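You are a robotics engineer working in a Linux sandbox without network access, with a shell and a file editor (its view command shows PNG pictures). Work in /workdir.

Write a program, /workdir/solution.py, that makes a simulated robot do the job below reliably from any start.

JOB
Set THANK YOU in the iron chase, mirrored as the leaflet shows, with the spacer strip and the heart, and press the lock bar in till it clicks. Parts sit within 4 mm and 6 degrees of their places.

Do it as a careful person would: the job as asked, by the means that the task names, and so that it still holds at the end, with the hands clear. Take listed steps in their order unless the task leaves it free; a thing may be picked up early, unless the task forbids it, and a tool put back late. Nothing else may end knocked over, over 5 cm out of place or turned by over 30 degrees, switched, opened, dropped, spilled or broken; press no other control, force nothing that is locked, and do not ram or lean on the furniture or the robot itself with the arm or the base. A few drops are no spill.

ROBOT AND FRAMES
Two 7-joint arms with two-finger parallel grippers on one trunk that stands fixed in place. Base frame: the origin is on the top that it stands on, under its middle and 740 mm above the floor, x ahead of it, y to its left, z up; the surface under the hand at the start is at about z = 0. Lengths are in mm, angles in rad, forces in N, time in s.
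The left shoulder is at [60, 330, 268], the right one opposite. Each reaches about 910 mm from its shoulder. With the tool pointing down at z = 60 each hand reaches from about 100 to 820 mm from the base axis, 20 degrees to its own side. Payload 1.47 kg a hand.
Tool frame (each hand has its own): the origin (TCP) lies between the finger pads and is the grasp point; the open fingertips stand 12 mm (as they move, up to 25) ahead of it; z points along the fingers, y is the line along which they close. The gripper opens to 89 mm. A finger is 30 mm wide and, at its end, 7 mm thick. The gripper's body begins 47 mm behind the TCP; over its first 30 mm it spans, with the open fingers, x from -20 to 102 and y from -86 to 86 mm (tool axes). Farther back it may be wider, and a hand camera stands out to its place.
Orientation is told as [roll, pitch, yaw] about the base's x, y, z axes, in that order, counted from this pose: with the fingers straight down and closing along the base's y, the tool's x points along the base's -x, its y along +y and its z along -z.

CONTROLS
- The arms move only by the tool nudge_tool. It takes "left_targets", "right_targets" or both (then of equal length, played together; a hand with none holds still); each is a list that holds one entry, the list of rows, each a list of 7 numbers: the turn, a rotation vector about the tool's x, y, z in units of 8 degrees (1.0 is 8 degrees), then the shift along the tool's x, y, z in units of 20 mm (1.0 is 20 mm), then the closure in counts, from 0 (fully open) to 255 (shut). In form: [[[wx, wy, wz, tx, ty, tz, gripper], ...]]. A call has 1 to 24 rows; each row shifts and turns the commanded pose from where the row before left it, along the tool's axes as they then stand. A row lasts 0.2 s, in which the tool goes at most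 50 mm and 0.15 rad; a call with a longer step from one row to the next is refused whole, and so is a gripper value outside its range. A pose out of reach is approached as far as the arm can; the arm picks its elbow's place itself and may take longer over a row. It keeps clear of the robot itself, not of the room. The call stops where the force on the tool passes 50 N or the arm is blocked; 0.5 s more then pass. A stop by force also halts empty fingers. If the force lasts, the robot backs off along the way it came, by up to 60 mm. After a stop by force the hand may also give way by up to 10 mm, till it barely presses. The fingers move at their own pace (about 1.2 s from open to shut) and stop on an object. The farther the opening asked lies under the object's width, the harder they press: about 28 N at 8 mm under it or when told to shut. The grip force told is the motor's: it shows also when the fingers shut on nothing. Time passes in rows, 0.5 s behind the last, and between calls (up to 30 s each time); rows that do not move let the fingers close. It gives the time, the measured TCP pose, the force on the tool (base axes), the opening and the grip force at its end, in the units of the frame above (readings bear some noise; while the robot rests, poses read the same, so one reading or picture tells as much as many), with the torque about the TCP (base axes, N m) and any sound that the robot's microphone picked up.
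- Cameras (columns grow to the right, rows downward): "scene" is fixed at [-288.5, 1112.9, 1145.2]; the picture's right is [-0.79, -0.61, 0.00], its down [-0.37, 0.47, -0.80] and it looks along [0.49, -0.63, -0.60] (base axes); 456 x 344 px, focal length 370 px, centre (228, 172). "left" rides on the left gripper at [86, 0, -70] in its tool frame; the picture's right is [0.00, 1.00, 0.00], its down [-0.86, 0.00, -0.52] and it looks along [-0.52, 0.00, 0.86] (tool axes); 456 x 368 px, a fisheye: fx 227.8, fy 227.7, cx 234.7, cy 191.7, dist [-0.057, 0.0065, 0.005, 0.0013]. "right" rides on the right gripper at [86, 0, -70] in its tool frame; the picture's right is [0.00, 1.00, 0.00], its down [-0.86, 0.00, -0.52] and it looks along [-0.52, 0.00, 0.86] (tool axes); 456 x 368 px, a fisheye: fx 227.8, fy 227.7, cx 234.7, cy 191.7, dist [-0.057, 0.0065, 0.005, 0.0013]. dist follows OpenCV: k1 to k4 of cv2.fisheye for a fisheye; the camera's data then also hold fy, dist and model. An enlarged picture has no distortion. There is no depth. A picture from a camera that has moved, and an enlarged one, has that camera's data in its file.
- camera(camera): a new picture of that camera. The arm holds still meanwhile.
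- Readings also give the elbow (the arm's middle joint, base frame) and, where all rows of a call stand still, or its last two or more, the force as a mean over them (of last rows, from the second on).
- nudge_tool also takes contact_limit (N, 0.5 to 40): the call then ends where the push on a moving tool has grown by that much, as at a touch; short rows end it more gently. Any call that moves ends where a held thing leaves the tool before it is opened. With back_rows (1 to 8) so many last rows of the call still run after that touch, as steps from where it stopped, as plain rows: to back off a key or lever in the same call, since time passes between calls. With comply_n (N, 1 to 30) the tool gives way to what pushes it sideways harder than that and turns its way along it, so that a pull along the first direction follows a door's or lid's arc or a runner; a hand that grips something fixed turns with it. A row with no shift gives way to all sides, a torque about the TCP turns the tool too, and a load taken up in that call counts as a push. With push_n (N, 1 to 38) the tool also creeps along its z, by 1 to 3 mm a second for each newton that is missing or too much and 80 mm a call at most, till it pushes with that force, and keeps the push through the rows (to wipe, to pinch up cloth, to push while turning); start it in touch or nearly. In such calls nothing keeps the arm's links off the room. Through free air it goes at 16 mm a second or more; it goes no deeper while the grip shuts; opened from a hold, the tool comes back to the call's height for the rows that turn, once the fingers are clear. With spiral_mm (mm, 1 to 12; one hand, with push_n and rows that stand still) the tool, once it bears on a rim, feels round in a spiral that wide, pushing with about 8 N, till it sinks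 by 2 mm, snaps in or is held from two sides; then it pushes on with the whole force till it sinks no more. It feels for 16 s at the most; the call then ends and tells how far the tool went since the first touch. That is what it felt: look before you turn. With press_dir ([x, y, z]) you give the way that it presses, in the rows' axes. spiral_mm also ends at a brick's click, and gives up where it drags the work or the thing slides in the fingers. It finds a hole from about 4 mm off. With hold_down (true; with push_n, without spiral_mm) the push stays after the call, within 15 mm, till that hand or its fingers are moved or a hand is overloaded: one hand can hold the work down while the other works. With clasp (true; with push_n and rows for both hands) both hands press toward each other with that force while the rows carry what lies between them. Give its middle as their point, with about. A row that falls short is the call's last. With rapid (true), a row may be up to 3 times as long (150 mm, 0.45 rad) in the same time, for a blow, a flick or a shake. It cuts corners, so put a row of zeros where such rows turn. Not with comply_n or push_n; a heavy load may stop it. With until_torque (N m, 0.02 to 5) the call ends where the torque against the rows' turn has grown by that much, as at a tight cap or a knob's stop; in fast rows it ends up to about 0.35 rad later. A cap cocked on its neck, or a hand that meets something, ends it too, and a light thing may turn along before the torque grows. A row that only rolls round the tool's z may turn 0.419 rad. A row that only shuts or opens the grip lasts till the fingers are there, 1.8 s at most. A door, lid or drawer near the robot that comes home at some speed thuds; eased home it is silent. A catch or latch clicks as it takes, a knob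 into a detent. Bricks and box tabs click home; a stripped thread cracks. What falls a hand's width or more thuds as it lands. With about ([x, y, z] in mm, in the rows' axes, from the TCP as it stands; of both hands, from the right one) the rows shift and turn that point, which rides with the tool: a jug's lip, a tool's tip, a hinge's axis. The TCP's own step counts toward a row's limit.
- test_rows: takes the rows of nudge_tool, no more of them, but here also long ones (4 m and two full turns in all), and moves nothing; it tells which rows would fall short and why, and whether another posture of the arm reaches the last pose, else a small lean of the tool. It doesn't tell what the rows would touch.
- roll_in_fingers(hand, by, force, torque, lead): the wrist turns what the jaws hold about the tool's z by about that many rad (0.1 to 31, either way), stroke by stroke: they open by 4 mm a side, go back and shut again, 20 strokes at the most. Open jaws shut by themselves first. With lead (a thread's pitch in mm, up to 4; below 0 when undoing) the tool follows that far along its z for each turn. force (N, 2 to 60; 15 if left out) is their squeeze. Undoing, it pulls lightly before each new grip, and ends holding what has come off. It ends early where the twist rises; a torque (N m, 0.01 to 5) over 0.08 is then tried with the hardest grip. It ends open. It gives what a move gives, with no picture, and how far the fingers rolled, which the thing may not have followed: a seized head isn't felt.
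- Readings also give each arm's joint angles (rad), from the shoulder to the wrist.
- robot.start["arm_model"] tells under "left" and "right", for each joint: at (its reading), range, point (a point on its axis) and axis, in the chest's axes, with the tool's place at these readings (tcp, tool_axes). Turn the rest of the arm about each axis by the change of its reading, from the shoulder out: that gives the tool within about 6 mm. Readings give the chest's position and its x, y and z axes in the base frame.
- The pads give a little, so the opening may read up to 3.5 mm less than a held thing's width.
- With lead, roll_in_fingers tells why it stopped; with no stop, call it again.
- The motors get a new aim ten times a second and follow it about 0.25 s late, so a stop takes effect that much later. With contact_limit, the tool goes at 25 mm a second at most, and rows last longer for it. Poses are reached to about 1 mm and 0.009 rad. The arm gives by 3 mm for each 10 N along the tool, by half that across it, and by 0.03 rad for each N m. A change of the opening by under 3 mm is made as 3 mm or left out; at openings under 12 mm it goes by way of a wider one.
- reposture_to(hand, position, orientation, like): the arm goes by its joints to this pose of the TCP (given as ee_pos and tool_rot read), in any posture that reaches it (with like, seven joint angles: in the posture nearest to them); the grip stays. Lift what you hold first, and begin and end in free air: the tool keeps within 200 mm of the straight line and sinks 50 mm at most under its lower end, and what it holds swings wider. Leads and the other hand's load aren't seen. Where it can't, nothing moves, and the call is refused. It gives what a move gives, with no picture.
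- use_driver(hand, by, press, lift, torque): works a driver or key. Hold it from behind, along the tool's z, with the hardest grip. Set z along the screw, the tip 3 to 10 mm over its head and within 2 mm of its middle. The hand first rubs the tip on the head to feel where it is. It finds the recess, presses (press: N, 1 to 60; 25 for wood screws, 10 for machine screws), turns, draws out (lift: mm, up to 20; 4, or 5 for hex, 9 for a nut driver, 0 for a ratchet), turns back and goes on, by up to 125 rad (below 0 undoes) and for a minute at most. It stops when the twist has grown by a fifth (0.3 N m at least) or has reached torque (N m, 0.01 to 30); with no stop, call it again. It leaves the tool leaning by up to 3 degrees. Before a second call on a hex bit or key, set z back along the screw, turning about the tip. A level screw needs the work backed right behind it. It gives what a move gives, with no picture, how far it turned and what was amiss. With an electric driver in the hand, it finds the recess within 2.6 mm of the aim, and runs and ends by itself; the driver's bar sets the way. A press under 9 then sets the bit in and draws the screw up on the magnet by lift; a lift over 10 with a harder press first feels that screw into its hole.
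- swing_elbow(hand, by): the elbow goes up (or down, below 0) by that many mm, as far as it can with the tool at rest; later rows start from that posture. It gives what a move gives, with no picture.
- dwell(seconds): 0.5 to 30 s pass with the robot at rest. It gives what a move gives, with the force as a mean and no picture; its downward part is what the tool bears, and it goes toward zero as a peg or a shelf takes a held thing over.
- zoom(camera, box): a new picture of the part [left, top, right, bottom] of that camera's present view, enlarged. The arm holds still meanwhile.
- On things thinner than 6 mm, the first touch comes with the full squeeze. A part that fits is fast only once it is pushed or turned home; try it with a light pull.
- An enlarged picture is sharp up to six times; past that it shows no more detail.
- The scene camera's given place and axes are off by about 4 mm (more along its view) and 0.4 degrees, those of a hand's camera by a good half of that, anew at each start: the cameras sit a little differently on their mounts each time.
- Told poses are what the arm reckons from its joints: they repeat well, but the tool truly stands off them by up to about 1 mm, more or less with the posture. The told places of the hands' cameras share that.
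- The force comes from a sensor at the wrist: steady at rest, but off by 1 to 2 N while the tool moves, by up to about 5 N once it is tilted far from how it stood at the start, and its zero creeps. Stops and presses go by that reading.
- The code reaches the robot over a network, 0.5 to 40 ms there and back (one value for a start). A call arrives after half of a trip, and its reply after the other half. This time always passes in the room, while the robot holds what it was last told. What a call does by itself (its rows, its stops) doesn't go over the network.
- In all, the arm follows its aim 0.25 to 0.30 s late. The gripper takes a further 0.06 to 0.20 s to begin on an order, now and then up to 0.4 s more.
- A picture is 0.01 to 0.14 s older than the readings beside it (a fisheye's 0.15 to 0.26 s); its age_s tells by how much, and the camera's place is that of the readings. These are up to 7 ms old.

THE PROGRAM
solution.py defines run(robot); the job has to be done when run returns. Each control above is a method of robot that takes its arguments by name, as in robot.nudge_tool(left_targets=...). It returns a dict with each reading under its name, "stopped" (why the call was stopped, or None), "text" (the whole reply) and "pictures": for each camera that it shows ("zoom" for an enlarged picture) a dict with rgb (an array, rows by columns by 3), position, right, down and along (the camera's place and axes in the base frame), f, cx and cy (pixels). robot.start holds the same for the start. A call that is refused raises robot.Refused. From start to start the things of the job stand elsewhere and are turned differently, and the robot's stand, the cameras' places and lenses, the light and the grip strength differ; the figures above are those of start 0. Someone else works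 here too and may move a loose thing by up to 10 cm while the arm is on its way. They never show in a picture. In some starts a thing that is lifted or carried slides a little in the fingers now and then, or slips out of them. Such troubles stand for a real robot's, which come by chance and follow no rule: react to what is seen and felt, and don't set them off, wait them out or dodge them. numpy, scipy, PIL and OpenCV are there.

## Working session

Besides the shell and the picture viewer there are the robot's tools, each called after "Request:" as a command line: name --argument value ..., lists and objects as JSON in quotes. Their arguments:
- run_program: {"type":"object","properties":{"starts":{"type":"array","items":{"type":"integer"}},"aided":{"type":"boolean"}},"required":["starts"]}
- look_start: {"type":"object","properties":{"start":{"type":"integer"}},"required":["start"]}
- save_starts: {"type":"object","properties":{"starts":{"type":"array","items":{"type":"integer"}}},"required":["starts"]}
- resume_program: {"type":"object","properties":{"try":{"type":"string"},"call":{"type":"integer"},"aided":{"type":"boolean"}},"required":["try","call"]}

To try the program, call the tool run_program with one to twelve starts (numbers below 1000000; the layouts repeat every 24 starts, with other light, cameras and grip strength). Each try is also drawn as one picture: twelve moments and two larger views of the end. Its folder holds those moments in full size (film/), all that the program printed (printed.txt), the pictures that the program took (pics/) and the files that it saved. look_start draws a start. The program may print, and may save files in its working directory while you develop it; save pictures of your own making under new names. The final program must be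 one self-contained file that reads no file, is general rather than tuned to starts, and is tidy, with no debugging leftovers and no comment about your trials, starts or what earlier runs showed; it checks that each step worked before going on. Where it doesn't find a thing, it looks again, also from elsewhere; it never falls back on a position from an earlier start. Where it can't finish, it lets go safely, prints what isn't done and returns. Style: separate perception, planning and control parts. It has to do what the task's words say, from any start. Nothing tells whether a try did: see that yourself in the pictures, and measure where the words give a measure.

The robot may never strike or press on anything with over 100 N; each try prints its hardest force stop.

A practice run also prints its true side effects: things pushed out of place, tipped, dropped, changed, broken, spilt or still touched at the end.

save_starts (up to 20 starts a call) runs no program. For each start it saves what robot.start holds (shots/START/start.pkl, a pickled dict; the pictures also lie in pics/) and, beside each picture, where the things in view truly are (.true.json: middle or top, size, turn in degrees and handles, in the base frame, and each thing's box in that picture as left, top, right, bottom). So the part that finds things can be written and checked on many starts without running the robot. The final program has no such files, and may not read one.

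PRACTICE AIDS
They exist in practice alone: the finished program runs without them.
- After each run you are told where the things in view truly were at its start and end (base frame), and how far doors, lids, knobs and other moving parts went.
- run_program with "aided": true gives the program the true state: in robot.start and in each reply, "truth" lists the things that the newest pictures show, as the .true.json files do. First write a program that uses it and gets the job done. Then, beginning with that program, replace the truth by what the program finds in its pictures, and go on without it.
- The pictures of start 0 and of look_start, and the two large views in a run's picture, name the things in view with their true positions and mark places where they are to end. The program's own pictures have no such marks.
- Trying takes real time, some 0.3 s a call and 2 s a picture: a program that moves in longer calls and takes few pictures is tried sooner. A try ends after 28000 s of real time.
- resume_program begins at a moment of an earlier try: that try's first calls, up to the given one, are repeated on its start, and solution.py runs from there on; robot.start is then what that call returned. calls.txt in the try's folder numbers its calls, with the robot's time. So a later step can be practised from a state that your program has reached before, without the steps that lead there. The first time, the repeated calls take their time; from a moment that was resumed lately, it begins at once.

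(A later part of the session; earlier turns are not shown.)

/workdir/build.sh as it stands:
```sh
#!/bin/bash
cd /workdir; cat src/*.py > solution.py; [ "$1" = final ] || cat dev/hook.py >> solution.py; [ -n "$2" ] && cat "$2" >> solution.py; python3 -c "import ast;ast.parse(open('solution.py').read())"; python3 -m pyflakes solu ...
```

```bash
cd /workdir; cat src/e_control.py src/c_kinematics.py; cat dev/hook.py
```

```text
# =============================================================================
# Control
# =============================================================================

class Trouble(Exception):
    """A step did not work out; the caller may look again and repeat it."""


class DeadEnd(Exception):
    """The job cannot be finished."""


class Hand:
    """One arm with its gripper."""

    def __init__(self, robot, side):
        self.robot, self.side = robot, side
        self.arms = {tuck: Arm(robot.start, side, tuck) for tuck in (0, 1, -1)}
        self.clicks = 0
        self.read(robot.start)
        self.aim = self.pose.copy()     # the commanded pose, from which rows count
        self.closure = 0.0
        self.part = self.grasp = None   # what it holds, and the tool's pose in that part's frame

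    def read(self, reply):
        side = self.side
        self.reply = reply
        self.pose = pose(reply[side + "_ee_pos"],
                         Rotation.from_euler("xyz", reply[side + "_tool_rot"]).as_matrix()
                         @ TOOL_DOWN)
        self.joints = np.array(reply[side + "_joint angles"])
        self.force = np.array(reply[side + "_wrist_force"])
        self.opening = reply[side + "_width"]
        sounds = reply["text"].partition("heard:")[2]
        self.clicks += "snap" in sounds or "click" in sounds

    @property
    def arm(self):
        return self.arms[tuck_of(self.joints)]

    def load_boxes(self):
        return placed(inverse(self.grasp), self.part.boxes) if self.part else []

    def boxes(self):
        return hand_boxes(min(self.opening, FULLY_OPEN)) + self.load_boxes()

    def part_pose(self):
        return self.pose @ inverse(self.grasp)

    def holds(self):
        return self.part is not None and -5 < self.opening - grip_width(self.part, self.grasp) < 2

    def rows(self, waypoints, step, swivel=0.14):
        rows, last = [], self.aim
        for waypoint in waypoints:
            shift = waypoint[:3, 3] - last[:3, 3]
            spin = rotation_vector(last[:3, :3].T @ waypoint[:3, :3])
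            count = int(max(np.linalg.norm(shift) / step, np.linalg.norm(spin) / swivel)) + 1
            for k in range(count):
                axes = last[:3, :3] @ rotation(spin * k / count)
                row = [*spin / count / np.radians(8), *axes.T @ shift / count / 20, self.closure]
                rows.append([float(value) for value in row])
            last = waypoint
        return rows

    def nudge(self, rows, **options):
        self.read(self.robot.nudge_tool(**{self.side + "_targets": [rows]}, **options))
        return not self.reply["stopped"] and "out of reach" not in self.reply["text"]

    def can_follow(self, before, route, after):
        """Asks the robot, without moving, whether the arm gets through all these waypoints."""
        chosen = np.unique(np.linspace(0, len(route) - 2, 17).round().astype(int))
        rows = self.rows([*before, *(route[k] for k in chosen), route[-1], *after], 1000.0, 4.0)
        return "fall short" not in self.robot.test_rows(**{self.side + "_targets": [rows]})["text"]

    def follow(self, waypoints, step=45.0, **options):
        """Moves through the waypoints in straight lines; tells whether it got to the last."""
        rows = self.rows(waypoints, step)
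        done = all(self.nudge(rows[i:i + 24], **options) for i in range(0, len(rows), 24))
        shift, angle = distance(self.pose, waypoints[-1])
        self.aim = (waypoints[-1] if done and shift < 1.2 and angle < 0.01 else self.pose).copy()
        return done and shift < 6 and angle < 0.05

    def feel(self, waypoints, limit=4.0, step=3.0):
        """Like follow, but slowly and only as far as nothing is in the way."""
        return self.follow(waypoints, step, contact_limit=limit)

    def shift(self, vector, step=20.0):
        return self.follow([pose(vector) @ self.aim], step)

    def press(self, direction, limit):
        """Presses harder and harder, up to the limit; tells whether something clicked."""
        clicks, zero = self.clicks, self.force
        for _ in range(24):
            self.shift(1.5 * direction)
            if self.clicks > clicks or self.reply["stopped"] or (zero - self.force) @ direction > limit:
                break
        return self.clicks > clicks

    def reposture(self, joints):
        """Goes by the joints; tells whether the arm has come to about that posture."""
        target, = self.arm.tools(joints[None])
        orientation = Rotation.from_matrix(target[:3, :3] @ TOOL_DOWN).as_euler("xyz")
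        try:
            self.read(self.robot.reposture_to(hand=self.side, position=target[:3, 3].tolist(),
                                              orientation=orientation.tolist(),
                                              like=joints.tolist()))
        except self.robot.Refused:
            return False
        self.aim = (target if distance(self.pose, target)[0] < 4 else self.pose).copy()
        return not self.reply["stopped"] and abs(self.joints - joints).max() < 0.6

    def set_opening(self, opening):
        closure = float(np.clip((FULLY_OPEN - opening) / 0.35, 0, 255))
        if closure != self.closure:
            self.closure = closure
            self.nudge([[0, 0, 0, 0, 0, 0, closure]])

    def grip(self, part, grasp):
        self.part, self.grasp = part, grasp
        self.set_opening(0)
        return self.holds()

    def release(self, spare):
        """Opens the fingers by `spare` beyond the part's width; gives the part's pose."""
        frame = self.part_pose()
        self.set_opening(grip_width(self.part, self.grasp) + spare)
        self.part = self.grasp = None
        return frame


# =============================================================================
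# Planning
# =============================================================================

TUCK_COST = 3.5
# Balls (x, y, z, radius) that roughly fill the hand, in the tool's frame.
HAND_BALLS = np.array([(0, 0, -15, 25), (0, 45, -60, 35), (0, -45, -60, 35), (75, 0, -75, 32),
                       (0, 0, -120, 42), (0, 0, -185, 42), (0, 0, -250, 45)], float)


def line_distance(points, start, end):
    way = end - start
    share = ((points - start) * way).sum(-1, keepdims=True) / (way * way).sum(-1, keepdims=True)
    return np.linalg.norm(points - start - share.clip(0, 1) * way, axis=-1)


def tuck_of(joints):
    return int(np.sign(joints[4])) * int(abs(joints[4]) > np.pi / 2)


class Arm:
    """Kinematics of one arm, for many postures at once.

    With `tuck` 1 or -1 its wrist is turned over, one way or the other.  That brings the hand in
    under the forearm, where it reaches close to the arm's own column.
    """

    def __init__(self, start, side, tuck):
        self.side, self.tuck = side, tuck
        description, chest = start["arm_model"][side], np.array(start["chest position"])
        axes, shift = np.eye(3), np.zeros(3)
        self.points, self.axes = [], []
        for angle, point, axis in zip(description["at"], np.array(description["point"]),
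                                      np.array(description["axis"])):
            self.points.append(axes @ point + shift + chest)
            self.axes.append(np.round(axes @ axis))
            undo = rotation(-angle * unit(axis))
            shift, axes = axes @ (point - undo @ point) + shift, axes @ undo
        self.tcp = axes @ description["tcp"] + shift + chest
        self.tool_axes = np.round(axes @ np.array(description["tool_axes"]).T)
        limits = np.array(description["range"])
        self.middle, self.half_range = limits.mean(1), (limits[:, 1] - limits[:, 0]) / 2
        self.base = self.points[0][:2]
        self.sense = self.axes[0][2]
        self.outward = 1.27 * np.sign(self.base[1])     # the azimuth at which it is out of the way
        mast, other = chest[:2], chest[:2] + (self.base - chest[:2]) * (1, -1)
        self.posts = [(np.r_[at, low], np.r_[at, high], radius) for at, low, high, radius in (
            (mast, 0, 85, 50), (mast, 0, 600, 25), (other, 0, 280, 75), (other, 280, 560, 115))]

    def forward(self, joints):
        """TCP positions and axes, and the joints' points and axes."""
        frame = np.tile(np.eye(3), (len(joints), 1, 1))
        at = np.tile(self.points[0], (len(joints), 1))
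        points, axes = [], []
        for i, axis in enumerate(self.axes):
            at = at + frame @ (self.points[i] - self.points[max(i - 1, 0)])
            points.append(at)
            axes.append(frame @ axis)
            cross, angle = np.cross(np.eye(3), axis), joints[:, i, None, None]
            frame = frame @ (np.eye(3) + np.sin(angle) * cross
                             + (1 - np.cos(angle)) * (cross @ cross))
        return (at + frame @ (self.tcp - self.points[6]), frame @ self.tool_axes,
                np.stack(points, 1), np.stack(axes, 1))

    def tools(self, joints):
        return np.array([pose(*pair) for pair in zip(*self.forward(joints)[:2])])

    def clearance(self, joints):
        """Roughly how far the hand and the wrist stay from the rest of the robot."""
        position, frame, points, axes = self.forward(joints)
        shoulder, hinge, wrist = points[:, 1:2], 50 * axes[:, 1:2], points[:, 5:6]
        balls = np.concatenate([position[:, None] + HAND_BALLS[:, :3] @ frame.transpose(0, 2, 1),
                                wrist + 35 * axes[:, 5:6], wrist - 35 * axes[:, 5:6],
                                wrist - 110 * axes[:, 4:5]], 1)
        links = [(shoulder * (1, 1, 0), shoulder, 76), (shoulder - hinge, shoulder + hinge, 76),
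                 (shoulder, points[:, 2:3], 76)] + self.posts
        room = np.min([line_distance(balls, start, end) - radius for start, end, radius in links], 0)
        return (room - np.r_[HAND_BALLS[:, 3], 48, 48, 45]).min(1)

    def solve(self, targets, seeds, rounds=30):
        """Joint angles near the seeds, and their margin to the limits (-1: not reached)."""
        joints = np.array(seeds, float)
        for i in range(rounds):
            position, frame, points, axes = self.forward(joints)
            error = np.c_[(targets[:, :3, 3] - position) / 300,
                          rotation_vector(targets[:, :3, :3] @ frame.transpose(0, 2, 1))]
            transposed = np.concatenate([np.cross(axes, position[:, None] - points) / 300, axes], 2)
            jacobian = transposed.transpose(0, 2, 1)
            margin = self.half_range - abs(joints - self.middle)
            ease = -np.sign(joints - self.middle) * np.clip(0.25 - margin, 0, 0.15)
            ease *= i < rounds - 5
            rest = error[..., None] - jacobian @ ease[..., None]
            step = ease + (transposed @ np.linalg.solve(jacobian @ transposed + 5e-4 * np.eye(6),
                                                        rest))[..., 0]
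            joints += step * np.minimum(1, 0.35 / (abs(step).max(1, keepdims=True) + 1e-9))
        reached = (abs(error).max(1) < 2e-3) & (points[:, 3, 2] > 330)
        return joints, np.where(reached, margin.min(1), -1.0)

    def polar(self, position):
        offset = np.asarray(position)[..., :2] - self.base
        return np.hypot(offset[..., 0], offset[..., 1]), np.arctan2(offset[..., 1], offset[..., 0])

    def seeds(self, targets):
        """Rough postures for the targets."""
        azimuth, tuck = self.polar(targets[:, :3, 3])[1], self.tuck
        seed = ([1.1 * tuck, -0.25, -0.9 * tuck, 2.8, 2.7 * tuck, -0.5, 0.55 * tuck] if tuck
                else [0, 0, 0, 2.0, 0, 1.0, np.pi])
        seeds = np.tile(seed, (len(targets), 1))
        seeds[:, 0] += self.sense * azimuth
        seeds[:, 6] = wrap(seeds[:, 6] + self.sense * (azimuth - tool_yaw(targets)))
        return seeds

    def strain(self, joints, margin):
        """What it costs to come near the joints' limits and the rest of the robot."""
        cost = (12 * np.clip(0.25 - margin, 0, 1) + 3 * np.clip(0.7 - joints[:, 3], 0, 1)
                + 0.4 * np.clip(8 - self.clearance(joints), 0, None))
        if not self.tuck:
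            cost += 2 * np.clip(abs(joints[:, 2]) - 0.3, 0, 2)
            cost += 3 * np.clip(abs(joints[:, 6]) - 2.6, 0, 1)
        return np.where((margin < 0.1) | (joints[:, 3] < 0.4), np.inf, cost)

    def costs(self, *stages):
        """What it costs to reach each target of the first stage and to go on from there to its
        targets of the later stages (infinite: out of reach)."""
        stages = np.array(stages)
        rows = self.polar(stages[..., :3, 3])[0].max(0) < (420 if self.tuck else 860)
        costs = np.where(rows, 0.0, np.inf)
        joints = self.seeds(stages[0, rows])
        for k, targets in enumerate(stages[:, rows] if rows.any() else []):
            joints, margin = self.solve(targets, joints, 14 if k else 30)
            costs[rows] = np.maximum(costs[rows], self.strain(joints, margin))
        return costs + TUCK_COST * abs(self.tuck)

    def aside(self, radius, height, yaw):
        """A tool pose out of the way on the arm's own side; the yaw counts from its azimuth."""
        return tool_pose((*self.base, height) + radius * rotation(self.outward * Z)[:, 0],
                         self.outward + yaw)

    def turnover(self, joints):
        """Postures that lead from one at the arm's side, with a straight wrist, to this tuck."""
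        goal = self.aside(300, 180, 0 if self.tuck else np.pi)[None]
        (last,), _ = self.solve(goal, self.seeds(goal))
        return [np.array([self.sense * self.outward, -0.5, 0, 2.6, roll, 0, spin])
                for roll, _, spin in np.linspace(joints[4:], last[4:], 4)] + [last]


# ---- DEV HOOK
import time as _time, pickle as _pickle
np.set_printoptions(precision=2, suppress=True, linewidth=200)
_S = dict(n=0, truth={}, t0=_time.time(), fits=[], calls=0)
def _short(n):
    n=n.replace('letter ','').replace(' block','').replace('iron ','').replace(' strip','')
    return n.upper() if len(n)==1 else n
def _show(F):
    return f"({F[0,3]:.1f},{F[1,3]:.1f},{F[2,3]:.1f} y{np.degrees(heading(F)):.1f} T{np.degrees(np.arccos(np.clip(F[2,2],-1,1))):.1f})"
def _rel(F):
    return f"[{F[0,3]:.2f} {F[1,3]:.2f} {F[2,3]:.2f} r{np.degrees(rotation_vector(F[:3,:3])).round(1)}]"
def _true(shape):
    t=_S['truth'].get(shape.name)
    return '' if not t else f"true({t['centre'][0]:.0f},{t['centre'][1]:.0f},{t['centre'][2]-shape.relief/2:.1f} y{t['yaw']:.0f} T{t['tilt']})"
import builtins as _bi
_LOG=open('log.txt','w')
def _log(*a): _bi.print(f"#{_S['n']} {_S.get('t',0):.0f}s", *a,file=_LOG,flush=True)
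def print(*a):
    _log(*a)
    if not str(a[0]).startswith('Again'): _bi.print(*a)
class _Robot:
    def __init__(s, r): s.r=r; s.start=r.start; s.Refused=r.Refused
    def __getattr__(s, name):
        def call(**k):
            try: o=getattr(s.r,name)(**k)
            except s.Refused as e:
                _S['n']+=1; _log('REFUSED',name,str(e)[:200]); raise
            _S['n']+=1; _S['calls']+=1; _S['t']=o.get('time_s',_S.get('t',0))
            for t in o.get('truth',[]) or []: _S['truth'][_short(t['name'])]=t
            extra=[l for l in o['text'].split('\n') if not l.split(':')[0].startswith(('time_s','left_','right_','chest','head')) and l.strip()]
            if name=='test_rows':
                if 'short' in o['text']: _log('  TEST',o['text'][:200])
            elif name!='zoom' and (o.get('stopped') or any(w in o['text'] for w in ('reach','heard'))): (lambda e:(e or not k.get('contact_limit')) and _log('  !',name[:6],e,o.get(('left' if 'left_targets' in k else 'right')+'_wrist_force')))(' '.join(e for e in extra if 'joints allow' not in e and 'changed by as much' not in e)[:260])
            return o
        return call
_zoom=Camera.zoom
def _z(s,p):
    v=_zoom(s,p); v.n=_S['n']; _S['fits'].append(('view',v.n,v.frame,v.focal,v.centre,s.hand.pose,s.hand.opening)); return v
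Camera.zoom=_z
_fit=fit_shape
def fit_shape(views,shape,guess,*a,**k):
    f=_fit(views,shape,guess,*a,**k); _S['last']=(f,views,k.get('boxes',())); return f
_best=best_fit
def best_fit(views,shape,guesses,reach,**k):
    f=_best(views,shape,guesses,reach,**k); _S['last']=(f,views,k.get('boxes',())); return f
_strip=fit_strip
def fit_strip(views,shape,guess,su,boxes=()):
    f=_strip(views,shape,guess,su,boxes); _S['last']=(f,views,boxes); return f
def _wrap(cls,name,before=None,after=None):
    f=getattr(cls,name)
    def g(s,*a,**k):
        if before: before(s,*a,**k)
        r=f(s,*a,**k)
        if after: after(r,s,*a,**k)
        return r
    setattr(cls,name,g)
def _keep(kind,shape,guess):
    f,views,boxes=_S['last']; _S['fits'].append((kind,[v.n for v in views],shape.name,f.frame,f.score,guess,boxes)); return f
_wrap(Camera,'calibrate',after=lambda r,s:_log('mount',s.hand.side,None if s.mount_error is None else _rel(s.mount_error)))
_wrap(Camera,'measure',after=lambda r,s,sh,g,su,b:(lambda f:_log('measure',sh.name,r is not None,f'{f.score:.2f}',_show(f.frame),_true(sh),'vs guess',_rel(inverse(g)@f.frame)))(_keep('measure',sh,g)))
_wrap(Planner,'transfers',after=lambda r,s,sh:r and _log(' plan',sh.name,r[0].arm.side,r[0].arm.tuck,f'{r[0].cost:.1f}',r[0].goal is not None and _show(r[0].goal)))
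_wrap(Camera,'measure_offered',after=lambda r,s,sh,g,b:(lambda f:_log('offered',sh.name,f'{f.score:.2f}',_rel(inverse(g)@f.frame)))(_keep('offered',sh,g)))
_wrap(Camera,'measure_held',after=lambda r,s,sh,g:(lambda f:_log('held',sh.name,f'{f.score:.2f}',r is not None and _rel(g@inverse(r)),f'w{s.hand.opening}'))(_keep('held',sh,s.hand.pose@inverse(g))))
_wrap(Camera,'measure_chase',after=lambda r,s,g,c,b,ro:(lambda f:_log('chase','above' if ro else 'hover',f'{f.score:.2f}',r is not None and _show(r),_true(CHASE),_rel(inverse(g)@(f.frame if r is None else r))))(_keep('chase',CHASE,g)))
_wrap(World,'take_in',after=lambda r,s,x:_log('world',s.leaflet and np.round(s.leaflet),'chase',s.chase is not None and _show(s.chase),'missing',[b.name for b in [*BLOCKS.values(),*STRIPS] if b not in s.loose and b not in s.seated],'off',[(k.name,_show(F),_true(k)) for k,F in s.loose.items() if k.name in _S['truth'] and np.linalg.norm(F[:2,3]-_S['truth'][k.name]['centre'][:2])>8]))
_wrap(Job,'pick',before=lambda s,h,sh,p:_log('PICK',sh.name,h.side,f'open {p.opening} tuck {tuck_of(h.joints)}','grasp',p.grasp[:3,3].round(1),p.grasp[:3,0].round(2),'goal',p.goal is not None and _show(p.goal)))
_wrap(Hand,'reposture',after=lambda r,s,j:_log('reposture',s.side,r,tuck_of(j),s.pose[:3,3].round(),j.round(1),f'd{abs(j-s.joints).max():.2f}',s.arm.clearance(j[None]).round()))
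_wrap(Hand,'release',before=lambda s,sp:_log('release',s.part.name,_rel(inverse(slot_of(s.part))@inverse(_S['job'].world.chase)@s.pose@inverse(s.grasp)) if s.part in STEPS else '','F',s.force))
def _off(j,h): return (j.offset(h).round(1),h.force.round(0)) if h.part else None
_wrap(Job,'sink',after=lambda r,s,h,sp,he,d=0:_log(' sink',r,f'to {he:.1f}',bool(h.reply['stopped']),_off(s,h)))
_feel=Hand.feel
def _f(s,w,*a,**k):
    r=_feel(s,w,*a,**k)
    if s.part in STEPS and _S.get('slide'): _log(' slide touch',not r,_off(_S['job'],s))
    return r
Hand.feel=_f
_wrap(Job,'slide',before=lambda s,*a:_S.update(slide=1),after=lambda r,s,*a:_S.update(slide=0))
_wrap(Hand,'press',after=lambda r,s,*a:_log('press',r,s.force))
_wrap(World,'count_as_set',before=lambda w,sh:_log('SEATED',sh.name,f'misfit {w.misfit(sh):.2f}',_rel(w.from_slot(sh))))
_NAMES={**BLOCKS,'spacer':SPACER,'lock bar':LOCK_BAR,'chase':CHASE}
def _save(job,shape):
    w=job.world; nm=lambda d:{k.name:v for k,v in d.items()}
    st=dict(call=_S['calls'],n=_S['n'],mat=w.mat,leaflet=w.leaflet,chase=w.chase,loose=nm(w.loose),seated=nm(w.seated),lost=nm(w.lost),glimpsed=[k.name for k in w.glimpsed],active=job.active.side,
        hands={k:(h.aim,h.closure,job.cameras[k].mount_error) for k,h in job.hands.items()},truth=_S['truth'],
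        start={**{k:v for k,v in _S['start'].items() if k in('arm_model','chest position')},'pictures':{k:{**{a:b for a,b in v.items() if a!='rgb'},'shape':v['rgb'].shape} for k,v in _S['start']['pictures'].items()}})
    if all(h.part is None for h in job.hands.values()):
        _S.setdefault('states',[]).append(st); _log('STATE',shape.name)
_wrap(Job,'find',before=lambda j,sh:sh is CHASE and _save(j,(j.to_do() or STEPS[-1:])[0]))
_run=run
RESUME=None
def run(robot):
    r=_Robot(robot)
    if RESUME:
        st=RESUME['start']
        r.start={**robot.start,**st,'pictures':{k:{**v,'rgb':np.zeros(v['shape'],np.uint8)} for k,v in st['pictures'].items()}}
        _S.update(n=RESUME['n'],calls=RESUME['call'],truth=RESUME['truth'])
    _S['start']=r.start
    init=Job.__init__
    def i2(s,r):
        init(s,r); _S['job']=s
        if RESUME:
            w=s.world; un=lambda d:{_NAMES[k]:v for k,v in d.items()}
            w.mat,w.leaflet,w.chase=RESUME['mat'],RESUME['leaflet'],RESUME['chase']
            w.loose,w.seated,w.lost=un(RESUME['loose']),un(RESUME['seated']),un(RESUME['lost'])
            w.glimpsed={_NAMES[k] for k in RESUME['glimpsed']}; s.active=s.hands[RESUME['active']]
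            for k,h in s.hands.items(): h.aim,h.closure,s.cameras[k].mount_error=RESUME['hands'][k]
            sv=s.survey
            s.survey=lambda thorough: _S.get('states') and sv(thorough)
    Job.__init__=i2
    try: _run(r)
    finally:
        _pickle.dump(_S['fits'],open('fits.pkl','wb')); _pickle.dump(_S.get('states'),open('states.pkl','wb')); _log('real',round(_time.time()-_S['t0']),'cpu',round(_time.process_time()))
```

```bash
cd /workdir; cat src/a_geometry.py; ./build.sh dev
```

```text
"""Sets THANK YOU, mirrored, in the iron chase and presses the lock bar home.

Lengths are in mm, angles in rad, poses are 4 x 4 matrices.  The file has five
parts: geometry and models, perception, planning, control, and the job itself.
"""
from collections import Counter
from contextlib import suppress
from copy import copy
from dataclasses import dataclass, field, replace
from functools import cache
from itertools import product

import cv2
import numpy as np
from scipy.spatial.transform import Rotation

# =============================================================================
# Geometry and models
# =============================================================================

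X, Y, Z = np.eye(3)
TOOL_DOWN = np.diag([-1.0, 1.0, -1.0])
CORNERS = np.array([(x, y, z) for x in (-1, 1) for y in (-1, 1) for z in (-1, 1)], float)


def rotation(vector):
    return cv2.Rodrigues(np.asarray(vector, float))[0]


def rotation_vector(matrix):
    return Rotation.from_matrix(matrix).as_rotvec()


def pose(position=(0, 0, 0), axes=np.eye(3)):
    result = np.eye(4)
    result[:3, :3], result[:3, 3] = axes, position
    return result


def turn(vector):
    return pose(axes=rotation(vector))


def inverse(frame):
    return pose(-frame[:3, :3].T @ frame[:3, 3], frame[:3, :3].T)


def apply(frame, points):
    return np.asarray(points, float) @ frame[:3, :3].T + frame[:3, 3]


def unit(vectors):
    return vectors / (np.linalg.norm(vectors, axis=-1, keepdims=True) + 1e-12)


def wrap(angle):
    return (angle + np.pi) % (2 * np.pi) - np.pi


def distance(a, b):
    """The shift and the angle between two poses."""
    return (np.linalg.norm(a[:3, 3] - b[:3, 3]),
            np.linalg.norm(rotation_vector(a[:3, :3].T @ b[:3, :3])))


def tool_pose(position, yaw, pitch=0.0):
    """Fingers down; at yaw 0 the camera is on the robot's side of the hand."""
    return pose(position, rotation(yaw * Z) @ rotation(pitch * Y) @ TOOL_DOWN)


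def tool_yaw(frames):
    return np.arctan2(-frames[..., 0, 1], frames[..., 1, 1])


def heading(frame):
    return np.arctan2(frame[1, 0], frame[0, 0])


def upper_axis(frame):
    """Which of a frame's own six directions points up most."""
    k = np.argmax(abs(frame[2, :3]))
    return np.eye(3)[k] * np.sign(frame[2, k])


def raised(frame, height):
    return pose(max(height - frame[2, 3], 0) * Z) @ frame


def box(low, high):
    """A box is a pose and half its size."""
    return pose((np.array(low) + high) / 2), abs(np.array(high) - low) / 2


def placed(frame, boxes):
    return [(frame @ middle, half) for middle, half in boxes]


def grown(boxes, margin):
    return [(middle, half + margin) for middle, half in boxes]


def arc(x, y, radius, first, last, steps=8):
    angles = np.radians(np.linspace(first, last, steps + 1))
    return [(x + radius * np.cos(a), y + radius * np.sin(a)) for a in angles]


def heart_outline():
    t = np.linspace(2 * np.pi, 0, 28, endpoint=False)
    height = 13 * np.cos(t) - 5 * np.cos(2 * t) - 2 * np.cos(3 * t) - np.cos(4 * t)
    return list(zip(17.1 * np.sin(t) ** 3, 1.15 * height + 2.5))


def rectangle(x0, y0, x1, y1):
    return [(x0, y0), (x1, y0), (x1, y1), (x0, y1)]


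@dataclass(eq=False)
class Shape:
    """A box about its middle (x wide, y toward the head, z up).

    The face outlines, counter-clockwise and holes clockwise, stand `relief` above it.
    A `reversible` part looks the same when it is turned end for end.
    """
    name: str
    size: tuple
    face: list = field(default_factory=list)
    relief: float = 0.0
    reversible: bool = False
    bevel: float = 0.6

    def __post_init__(self):
        self.half = np.array(self.size) / 2
        self.face = [np.array(outline, float) for outline in self.face]
        self.boxes = [box(-self.half, self.half)]
        if self.relief:
            x, y, z = self.half - (2, 2.5, 0)
            self.boxes.append(box((-x, -y, z), (x, y, z + self.relief)))

    def corners(self, frame, margin=0.0):
        return apply(frame, CORNERS * (self.half + margin))


def block(name, width, *face, reversible=False):
    return Shape(name, (width, 42.0, 20.0), list(face), 3.3, reversible)


BLOCKS = {shape.name: shape for shape in (
    block("T", 27.0, [(-11.5, 18.5), (-11.5, 12.3), (-3.2, 12.3), (-3.2, -18.5), (3.2, -18.5),
                      (3.2, 12.3), (11.5, 12.3), (11.5, 18.5)]),
    block("H", 28.0, [(-12, 18.5), (-12, -18.5), (-5.8, -18.5), (-5.8, -3.1), (5.8, -3.1),
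                      (5.8, -18.5), (12, -18.5), (12, 18.5), (5.8, 18.5), (5.8, 3.1),
                      (-5.8, 3.1), (-5.8, 18.5)], reversible=True),
    block("A", 30.0, [(-3.4, 18.5), (-13, -18.5), (-6.5, -18.5), (-4.4, -10.5), (4.4, -10.5),
                      (6.5, -18.5), (13, -18.5), (3.4, 18.5)],
          [(0, 6.5), (2.9, -4.7), (-2.9, -4.7)]),
    block("N", 29.0, [(-12.5, 18.5), (-12.5, -18.5), (-5.4, -18.5), (6.3, 5.3), (6.3, -18.5),
                      (12.5, -18.5), (12.5, 18.5), (5.4, 18.5), (-6.3, -5.3), (-6.3, 18.5)],
          reversible=True),
    block("K", 26.0, [(-11, 18.5), (-1.6, 1.6), (-11, -18.5), (-4.3, -18.5), (2.2, -4.7),
                      (4.8, -4.7), (4.8, -18.5), (11, -18.5), (11, 18.5), (4.8, 18.5), (4.8, 3),
                      (-4.4, 18.5)]),
    block("Y", 28.5, [(-12.25, 18.5), (-3.3, -1.8), (-3.3, -18.5), (3.3, -18.5), (3.3, -1.8),
                      (12.25, 18.5), (5.5, 18.5), (0, 6.3), (-5.5, 18.5)]),
    block("O", 30.5, arc(0, 5.25, 13.25, 0, 180) + arc(0, -5.25, 13.25, 180, 360),
          arc(0, 5.25, 7.05, 180, 0) + arc(0, -5.25, 7.05, 360, 180), reversible=True),
    block("U", 27.5, [(-11.75, 18.5)] + arc(0, -6.75, 11.75, 180, 360)
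          + [(11.75, 18.5), (5.55, 18.5)] + arc(0, -6.75, 5.55, 360, 180) + [(-5.55, 18.5)]),
    block("heart", 53.5, heart_outline(), arc(21.45, 0, 2.5, 0, 315, 7),
          arc(-21.45, 0, 2.5, 0, 315, 7)),
    block("L", 22.5, [(3.05, 18.5), (3.05, -12.3), (-9.25, -12.3), (-9.25, -18.5),
                      (9.25, -18.5), (9.25, 18.5)]),
    block("E", 24.5, [(-10.25, 18.5), (-10.25, 12.3), (4.05, 12.3), (4.05, 3.1), (-7, 3.1),
                      (-7, -3.1), (4.05, -3.1), (4.05, -12.3), (-10.25, -12.3), (-10.25, -18.5),
                      (10.25, -18.5), (10.25, 18.5)]),
)}
SPACER = Shape("spacer", (140.0, 9.0, 18.0), reversible=True)
LOCK_BAR = Shape("lock bar", (138.0, 16.0, 21.0),
                 [rectangle(20, -2, 60, 2), rectangle(-60, -2, -20, 2)], reversible=True, bevel=2.0)
CHASE = Shape("chase", (168.0, 136.0, 19.0), [rectangle(-26.4, 57, 26.4, 66.8)])
STRIPS = (SPACER, LOCK_BAR)

BED = np.array([71.15, 55.15])          # half the room inside the chase
BED_Z = 4.0 - CHASE.half[2]             # its floor, from the chase's middle
RIM_HEIGHT = 15.0                       # over the floor
RIM_BEVEL = 0.3
MAT_TOP = 8.0
LEAFLET_WIDTH = 420.0
TABLE = box((-900, -1200, -50), (1200, 1200, 0))
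# The leaflet's steps: lines from the head to the foot, each from right to left (mirrored).
LINES = ([BLOCKS[name] for name in "THANK"], [SPACER],
         [BLOCKS[name] for name in ("Y", "O", "U", "heart")], [LOCK_BAR])
STEPS = [shape for line in LINES for shape in line]
# What room is left in the full chase, along a line and across the lines.
PLAY = 2 * BED - (SPACER.size[0], sum(line[0].size[1] for line in LINES))

FINGER_HALF_WIDTH = 15.0
FINGER_THICKNESS = 7.0
FULLY_OPEN = 88.8
CAMERA_IN_TOOL = pose((86, 0, -70), np.array([[0, -0.857, -0.515], [1, 0, 0], [0, -0.515, 0.857]]))


def fingertip(opening):
    """How far the fingertips stand ahead of the TCP; their links swing on an arc."""
    return np.sqrt(55.0 ** 2 - (opening / 2 - 8.5) ** 2) - 30.4


def finger_boxes(opening):
    inner, tip, x = opening / 2, fingertip(opening), FINGER_HALF_WIDTH
    boxes = []
    for sign in (1, -1):
        boxes += [box((-x, sign * inner, tip - 17), (x, sign * (inner + FINGER_THICKNESS), tip)),
                  box((-x, sign * inner, tip - 42), (x, sign * (inner + 14), tip - 17)),
                  box((-19, sign * inner, -47), (19, sign * (inner + 36), tip - 38))]
    return boxes


def hand_boxes(opening):
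    """The fingers, and with a little to spare the gripper's body, the camera and the wrist."""
    width = max(opening / 2 + 44, 58)
    return finger_boxes(opening) + [box((-23, -width, -80), (23, width, -44)),
                                    box((0, -45, -110), (105, 45, -44)),
                                    box((-50, -58, -260), (50, 58, -77))]


def lying(shape, up):
    """A part's pose on the plane z = 0 with its side `up` on top."""
    return pose((shape.half @ abs(up) + shape.relief * (up[2] < 0)) * Z,
                rotation(np.cross(up, Z) * np.pi / 2 if up[2] > -1 else np.pi * X))


def neighbours(shape):
    """The parts to the right of a part in its line, and the lines above it."""
    k = [shape in line for line in LINES].index(True)
    return LINES[k][:LINES[k].index(shape)], LINES[:k]


def slot_of(shape):
    """A part's place in the chase, with all parts pushed to the head and to the right."""
    before, above = neighbours(shape)
    x = BED[0] - sum(other.size[0] for other in before) - shape.half[0] if shape.relief else 0.0
    y = BED[1] - sum(line[0].size[1] for line in above) - shape.half[1]
    return pose((x, y, BED_Z + shape.half[2]))


def chase_boxes():
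    x, y, z = CHASE.half
    return [box((-x, -y, -z), (x, y, BED_Z))] + [
        wall for sign in (1, -1) for wall in (box((sign * BED[0], -y, -z), (sign * x, y, z)),
                                              box((-x, sign * BED[1], -z), (x, sign * y, z)))]


def nearest_twin(shape, frame, reference):
    """Of the poses in which a part looks the same, the one nearest the reference."""
    axes = np.eye(3) if not shape.face else [Z] if shape.reversible else []
    return min([frame] + [frame @ turn(np.pi * axis) for axis in axes],
               key=lambda twin: distance(twin, reference)[1])
2409 solution.py
```

Request:
run_program --starts '[1,2,13,19,6,12]' --aided true

```text
start 1: the program ran to its end; ended at 1316 s after 820 calls; force stops 0; side effects: none; picture: runs/020_start1/film.png
truly, at the start (base frame, mm): iron chase middle [190.0, 101.0, 18.0], turned -7.0 degrees; letter t block middle [152.0, 613.0, 18.0], turned -155.0 degrees; letter h block middle [375.0, 117.0, 20.0], turned 157.0 degrees; letter a block middle [447.0, 300.0, 20.0], turned -145.0 degrees; letter n block middle [89.0, 226.0, 12.0], turned -163.0 degrees; letter k block middle [314.0, 624.0, 20.0], turned -139.0 degrees; letter y block middle [226.0, 585.0, 20.0], turned 157.0 degrees; letter o block middle [447.0, 566.0, 20.0], turned -71.0 degrees; letter u block middle [147.0, -174.0, 17.0], turned 138.0 degrees; heart block middle [312.0, -87.0, 20.0], turned -62.0 degrees; spacer strip middle [381.0, 225.0, 17.0], turned 104.0 degrees; lock bar middle [447.0, 456.0, 16.0], turned 100.0 degrees; letter l block middle [310.0, 560.0, 20.0], turned -100.0 degrees; wood type leaflet middle [584.0, 390.0, 133.0], turned -90.0 degrees; letter e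 block middle [225.0, 420.0, 20.0], turned -86.0 degrees; green work mat middle [310.0, 200.0, 4.0], turned -90.0 degrees
truly, at the end (base frame, mm): iron chase middle [190.0, 101.0, 18.0], turned -7.0 degrees; letter t block middle [251.0, 128.0, 24.0], turned -7.0 degrees; letter h block middle [224.0, 131.0, 24.0], turned -7.0 degrees; letter a block middle [195.0, 135.0, 24.0], turned -7.0 degrees; letter n block middle [166.0, 139.0, 24.0], turned 173.0 degrees; letter k block middle [138.0, 142.0, 24.0], turned -7.0 degrees; letter y block middle [244.0, 77.0, 24.0], turned -7.0 degrees; letter o block middle [215.0, 81.0, 24.0], turned 173.0 degrees; letter u block middle [186.0, 84.0, 24.0], turned -7.0 degrees; heart block middle [146.0, 89.0, 24.0], turned -6.0 degrees; spacer strip middle [192.0, 110.0, 21.0], turned -7.0 degrees; lock bar middle [447.0, 456.0, 16.0], turned 100.0 degrees; letter l block middle [310.0, 560.0, 20.0], turned -100.0 degrees
Not done: lock bar, the click; the lock bar does not come to its place.

start 2: the program ran to its end; ended at 818 s after 540 calls; force stops 0; side effects: none; picture: runs/020_start2/film.png
truly, at the start (base frame, mm): iron chase middle [207.0, 140.0, 17.0], turned -95.0 degrees; letter t block middle [226.0, 587.0, 20.0], turned -41.0 degrees; letter h block middle [359.0, -22.0, 20.0], turned 124.0 degrees; letter a block middle [200.0, 338.0, 17.0], turned -43.0 degrees; letter n block middle [275.0, 300.0, 20.0], turned -94.0 degrees; letter k block middle [335.0, 421.0, 20.0], turned 163.0 degrees; letter y block middle [401.0, 195.0, 20.0], turned 163.0 degrees; letter o block middle [492.0, 379.0, 20.0], turned -125.0 degrees; heart block middle [486.0, 19.0, 20.0],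 turned -134.0 degrees; spacer strip middle [191.0, 474.0, 5.0], turned 93.0 degrees; lock bar middle [469.0, 524.0, 16.0], turned -137.0 degrees; letter l block middle [360.0, 510.0, 20.0], turned -100.0 degrees; green work mat middle [360.0, 150.0, 4.0], turned -90.0 degrees; receipt printer plug middle [820.0, -20.0, 186.0], turned 90.0 degrees; letter e block middle [275.0, 370.0, 20.0], turned -86.0 degrees; outlet box middle [820.0, -20.0, 172.0], turned 90.0 degrees
truly, at the end (base frame, mm): iron chase middle [206.0, 140.0, 17.0], turned -95.0 degrees; letter t block middle [234.0, 80.0, 26.0], turned -95.0 degrees; letter h block middle [236.0, 107.0, 26.0], turned -95.0 degrees; letter a block middle [238.0, 136.0, 27.0], turned -95.0 degrees; letter n block middle [241.0, 166.0, 27.0], turned -95.0 degrees; letter k block middle [243.0, 194.0, 27.0], turned -94.0 degrees; letter y block middle [401.0, 195.0, 20.0], turned 163.0 degrees; letter o block middle [492.0, 379.0, 20.0], turned -125.0 degrees; heart block middle [486.0, 19.0, 20.0], turned -134.0 degrees; spacer strip middle [191.0, 474.0, 5.0], turned 93.0 degrees; lock bar middle [469.0, 524.0, 16.0], turned -137.0 degrees
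Not done: spacer, Y, O, U, heart, lock bar, the click; the spacer does not come to its place.

start 13: the program ran to its end; ended at 1444 s after 835 calls; force stops 0; side effects: none; picture: runs/020_start13/film.png
truly, at the start (base frame, mm): iron chase middle [173.0, -492.0, 18.0], turned 179.0 degrees; letter t block middle [160.0, 93.0, 20.0], turned -146.0 degrees; letter h block middle [355.0, -410.0, 20.0], turned -100.0 degrees; letter a block middle [147.0, 219.0, 18.0], turned 101.0 degrees; letter n block middle [249.0, -377.0, 20.0], turned -101.0 degrees; letter k block middle [166.0, -28.0, 20.0], turned -65.0 degrees; letter y block middle [216.0, 235.0, 20.0], turned 66.0 degrees; letter o block middle [418.0, 191.0, 20.0], turned 176.0 degrees; letter u block middle [159.0, -321.0, 20.0], turned 152.0 degrees; heart block middle [366.0, -502.0, 20.0], turned 94.0 degrees; spacer strip middle [359.0, -80.0, 17.0], turned 154.0 degrees; lock bar middle [309.0, 48.0, 16.0], turned 85.0 degrees; receipt printer plug middle [770.0, -370.0, 186.0], turned 90.0 degrees; outlet box middle [770.0, -370.0, 172.0], turned 90.0 degrees; butterfly seal box middle [822.0, -239.0, 180.0], turned -89.0 degrees; butterfly seal box middle [820.0, -240.0, 167.0], turned -94.0 degrees
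truly, at the end (base frame, mm): iron chase middle [172.0, -492.0, 18.0], turned 179.0 degrees; letter t block middle [114.0, -525.0, 24.0], turned 179.0 degrees; letter h block middle [142.0, -526.0, 24.0], turned -1.0 degrees; letter a block middle [171.0, -526.0, 24.0], turned 179.0 degrees; letter n block middle [200.0, -526.0, 24.0], turned 179.0 degrees; letter k block middle [228.0, -527.0, 24.0], turned 179.0 degrees; letter y block middle [116.0, -472.0, 24.0], turned 179.0 degrees; letter o block middle [145.0, -475.0, 24.0], turned -1.0 degrees; letter u block middle [174.0, -475.0, 24.0], turned 179.0 degrees; heart block middle [216.0, -475.0, 24.0], turned 179.0 degrees; spacer strip middle [172.0, -501.0, 21.0], turned 179.0 degrees; lock bar middle [308.0, 47.0, 16.0], turned 85.0 degrees
Not done: A, lock bar, the click; the A does not come to its place.

start 19: the program ran to its end; ended at 1542 s after 1293 calls; force stops 0; side effects: none; picture: runs/020_start19/film.png
truly, at the start (base frame, mm): iron chase middle [161.0, -26.0, 18.0], turned 102.0 degrees; letter t block middle [168.0, 600.0, 20.0], turned 19.0 degrees; letter h block middle [309.0, 66.0, 20.0], turned -172.0 degrees; letter a block middle [220.0, 521.0, 20.0], turned -98.0 degrees; letter n block middle [173.0, 266.0, 20.0], turned -130.0 degrees; letter k block middle [446.0, 428.0, 20.0], turned 88.0 degrees; letter y block middle [387.0, 489.0, 20.0], turned 158.0 degrees; letter o block middle [162.0, 498.0, 20.0], turned -22.0 degrees; heart block middle [471.0, -94.0, 18.0], turned 52.0 degrees; spacer strip middle [369.0, 335.0, 17.0], turned -53.0 degrees; lock bar middle [334.0, 643.0, 16.0], turned -9.0 degrees; letter l block middle [310.0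, 560.0, 20.0], turned -100.0 degrees; letter e block middle [225.0, 420.0, 20.0], turned -86.0 degrees; wood type leaflet middle [584.0, 390.0, 133.0], turned -90.0 degrees; receipt printer plug middle [770.0, 30.0, 186.0], turned 90.0 degrees; outlet box middle [770.0, 30.0, 172.0], turned 90.0 degrees
truly, at the end (base frame, mm): iron chase middle [158.0, -26.0, 17.0], turned 102.0 degrees; letter t block middle [113.0, 23.0, 19.0], turned 102.0 degrees; letter h block middle [118.0, -4.0, 20.0], turned -78.0 degrees; letter a block middle [124.0, -32.0, 20.0], turned 102.0 degrees; letter n block middle [130.0, -61.0, 21.0], turned -78.0 degrees; letter k block middle [136.0, -88.0, 21.0], turned 102.0 degrees; letter y block middle [375.0, 0.0, 20.0], turned 0.0 degrees; letter o block middle [162.0, 498.0, 20.0], turned -23.0 degrees; heart block middle [496.0, -96.0, 12.0], turned 57.0 degrees; spacer strip middle [163.0, -24.0, 21.0], turned -78.0 degrees; lock bar middle [334.0, 643.0, 16.0], turned -9.0 degrees; letter l block middle [310.0, 560.0, 20.0], turned -100.0 degrees
Not done: Y, O, U, heart, lock bar, the click; the Y does not come to its place.

start 6: the program ran to its end; ended at 918 s after 605 calls; force stops 0; side effects: none; picture: runs/020_start6/film.png
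truly, at the start (base frame, mm): iron chase middle [151.0, -498.0, 17.0], turned 167.0 degrees; letter t block middle [153.0, 127.0, 20.0], turned -139.0 degrees; letter h block middle [448.0, -343.0, 20.0], turned 91.0 degrees; letter a block middle [167.0, 184.0, 20.0], turned 121.0 degrees; letter n block middle [154.0, -73.0, 20.0], turned 16.0 degrees; letter k block middle [226.0, 217.0, 20.0], turned -2.0 degrees; letter y block middle [148.0, 61.0, 20.0], turned -136.0 degrees; letter o block middle [276.0, 23.0, 20.0], turned 99.0 degrees; letter u block middle [240.0, -644.0, 20.0], turned 24.0 degrees; heart block middle [346.0, -358.0, 20.0], turned -63.0 degrees; spacer strip middle [408.0, -132.0, 17.0], turned -128.0 degrees; lock bar middle [382.0, 150.0, 16.0], turned -121.0 degrees; wood type leaflet middle [588.0, -22.0, 133.0], turned -91.0 degrees; green work mat middle [303.0, -220.0, 4.0], turned -89.0 degrees; letter e block middle [213.0, -2.0, 20.0], turned -85.0 degrees; letter l block middle [295.0, 140.0, 20.0], turned -99.0 degrees
truly, at the end (base frame, mm): iron chase middle [149.0, -499.0, 17.0], turned 167.0 degrees; letter t block middle [86.0, -519.0, 18.0], turned 167.0 degrees; letter h block middle [112.0, -525.0, 20.0], turned 167.0 degrees; letter a block middle [141.0, -532.0, 22.0], turned 167.0 degrees; letter n block middle [169.0, -538.0, 24.0], turned -13.0 degrees; letter k block middle [196.0, -544.0, 26.0], turned 167.0 degrees; letter y block middle [98.0, -470.0, 19.0], turned 167.0 degrees; letter o block middle [126.0, -476.0, 21.0], turned 167.0 degrees; letter u block middle [154.0, -483.0, 23.0], turned 167.0 degrees; heart block middle [194.0, -491.0, 26.0], turned 167.0 degrees; spacer strip middle [146.0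, -507.0, 20.0], turned -13.0 degrees; lock bar middle [159.0, -453.0, 23.0], turned 167.0 degrees
THANK YOU is set and locked.

start 12: the program ran to its end; ended at 964 s after 645 calls; force stops 0; side effects: none; picture: runs/020_start12/film.png
truly, at the start (base frame, mm): iron chase middle [244.0, 169.0, 18.0], turned 103.0 degrees; letter t block middle [195.0, 426.0, 17.0], turned -119.0 degrees; letter h block middle [378.0, -18.0, 20.0], turned -166.0 degrees; letter a block middle [345.0, 308.0, 20.0], turned 8.0 degrees; letter n block middle [310.0, 23.0, 20.0], turned 31.0 degrees; letter k block middle [194.0, 347.0, 17.0], turned 44.0 degrees; letter y block middle [494.0, 282.0, 20.0], turned -129.0 degrees; letter o block middle [251.0, 579.0, 20.0], turned 105.0 degrees; letter u block middle [176.0, -135.0, 15.0], turned 60.0 degrees; heart block middle [483.0, -79.0, 20.0], turned -129.0 degrees; spacer strip middle [417.0, 361.0, 17.0], turned 10.0 degrees; lock bar middle [251.0, 493.0, 16.0], turned -176.0 degrees; green work mat middle [354.0, 149.0, 4.0], turned -90.0 degrees; receipt printer plug middle [820.0, -20.0, 186.0], turned 90.0 degrees; outlet box middle [820.0, -20.0, 172.0], turned 90.0 degrees; wood type leaflet middle [634.0, 340.0, 133.0], turned -90.0 degrees
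truly, at the end (base frame, mm): iron chase middle [244.0, 169.0, 18.0], turned 103.0 degrees; letter t block middle [198.0, 218.0, 24.0], turned 103.0 degrees; letter h block middle [204.0, 191.0, 24.0], turned -77.0 degrees; letter a block middle [210.0, 162.0, 24.0], turned 103.0 degrees; letter n block middle [217.0, 134.0, 24.0], turned 103.0 degrees; letter k block middle [223.0, 106.0, 24.0], turned 103.0 degrees; letter y block middle [248.0, 228.0, 24.0], turned 103.0 degrees; letter o block middle [254.0, 199.0, 24.0], turned 103.0 degrees; letter u block middle [261.0, 171.0, 24.0], turned 103.0 degrees; heart block middle [269.0, 131.0, 24.0], turned 103.0 degrees; spacer strip middle [235.0, 168.0, 21.0], turned -77.0 degrees; lock bar middle [290.0, 179.0, 23.0], turned -77.0 degrees
Not done: H; the H is out of place in the locked chase.
```

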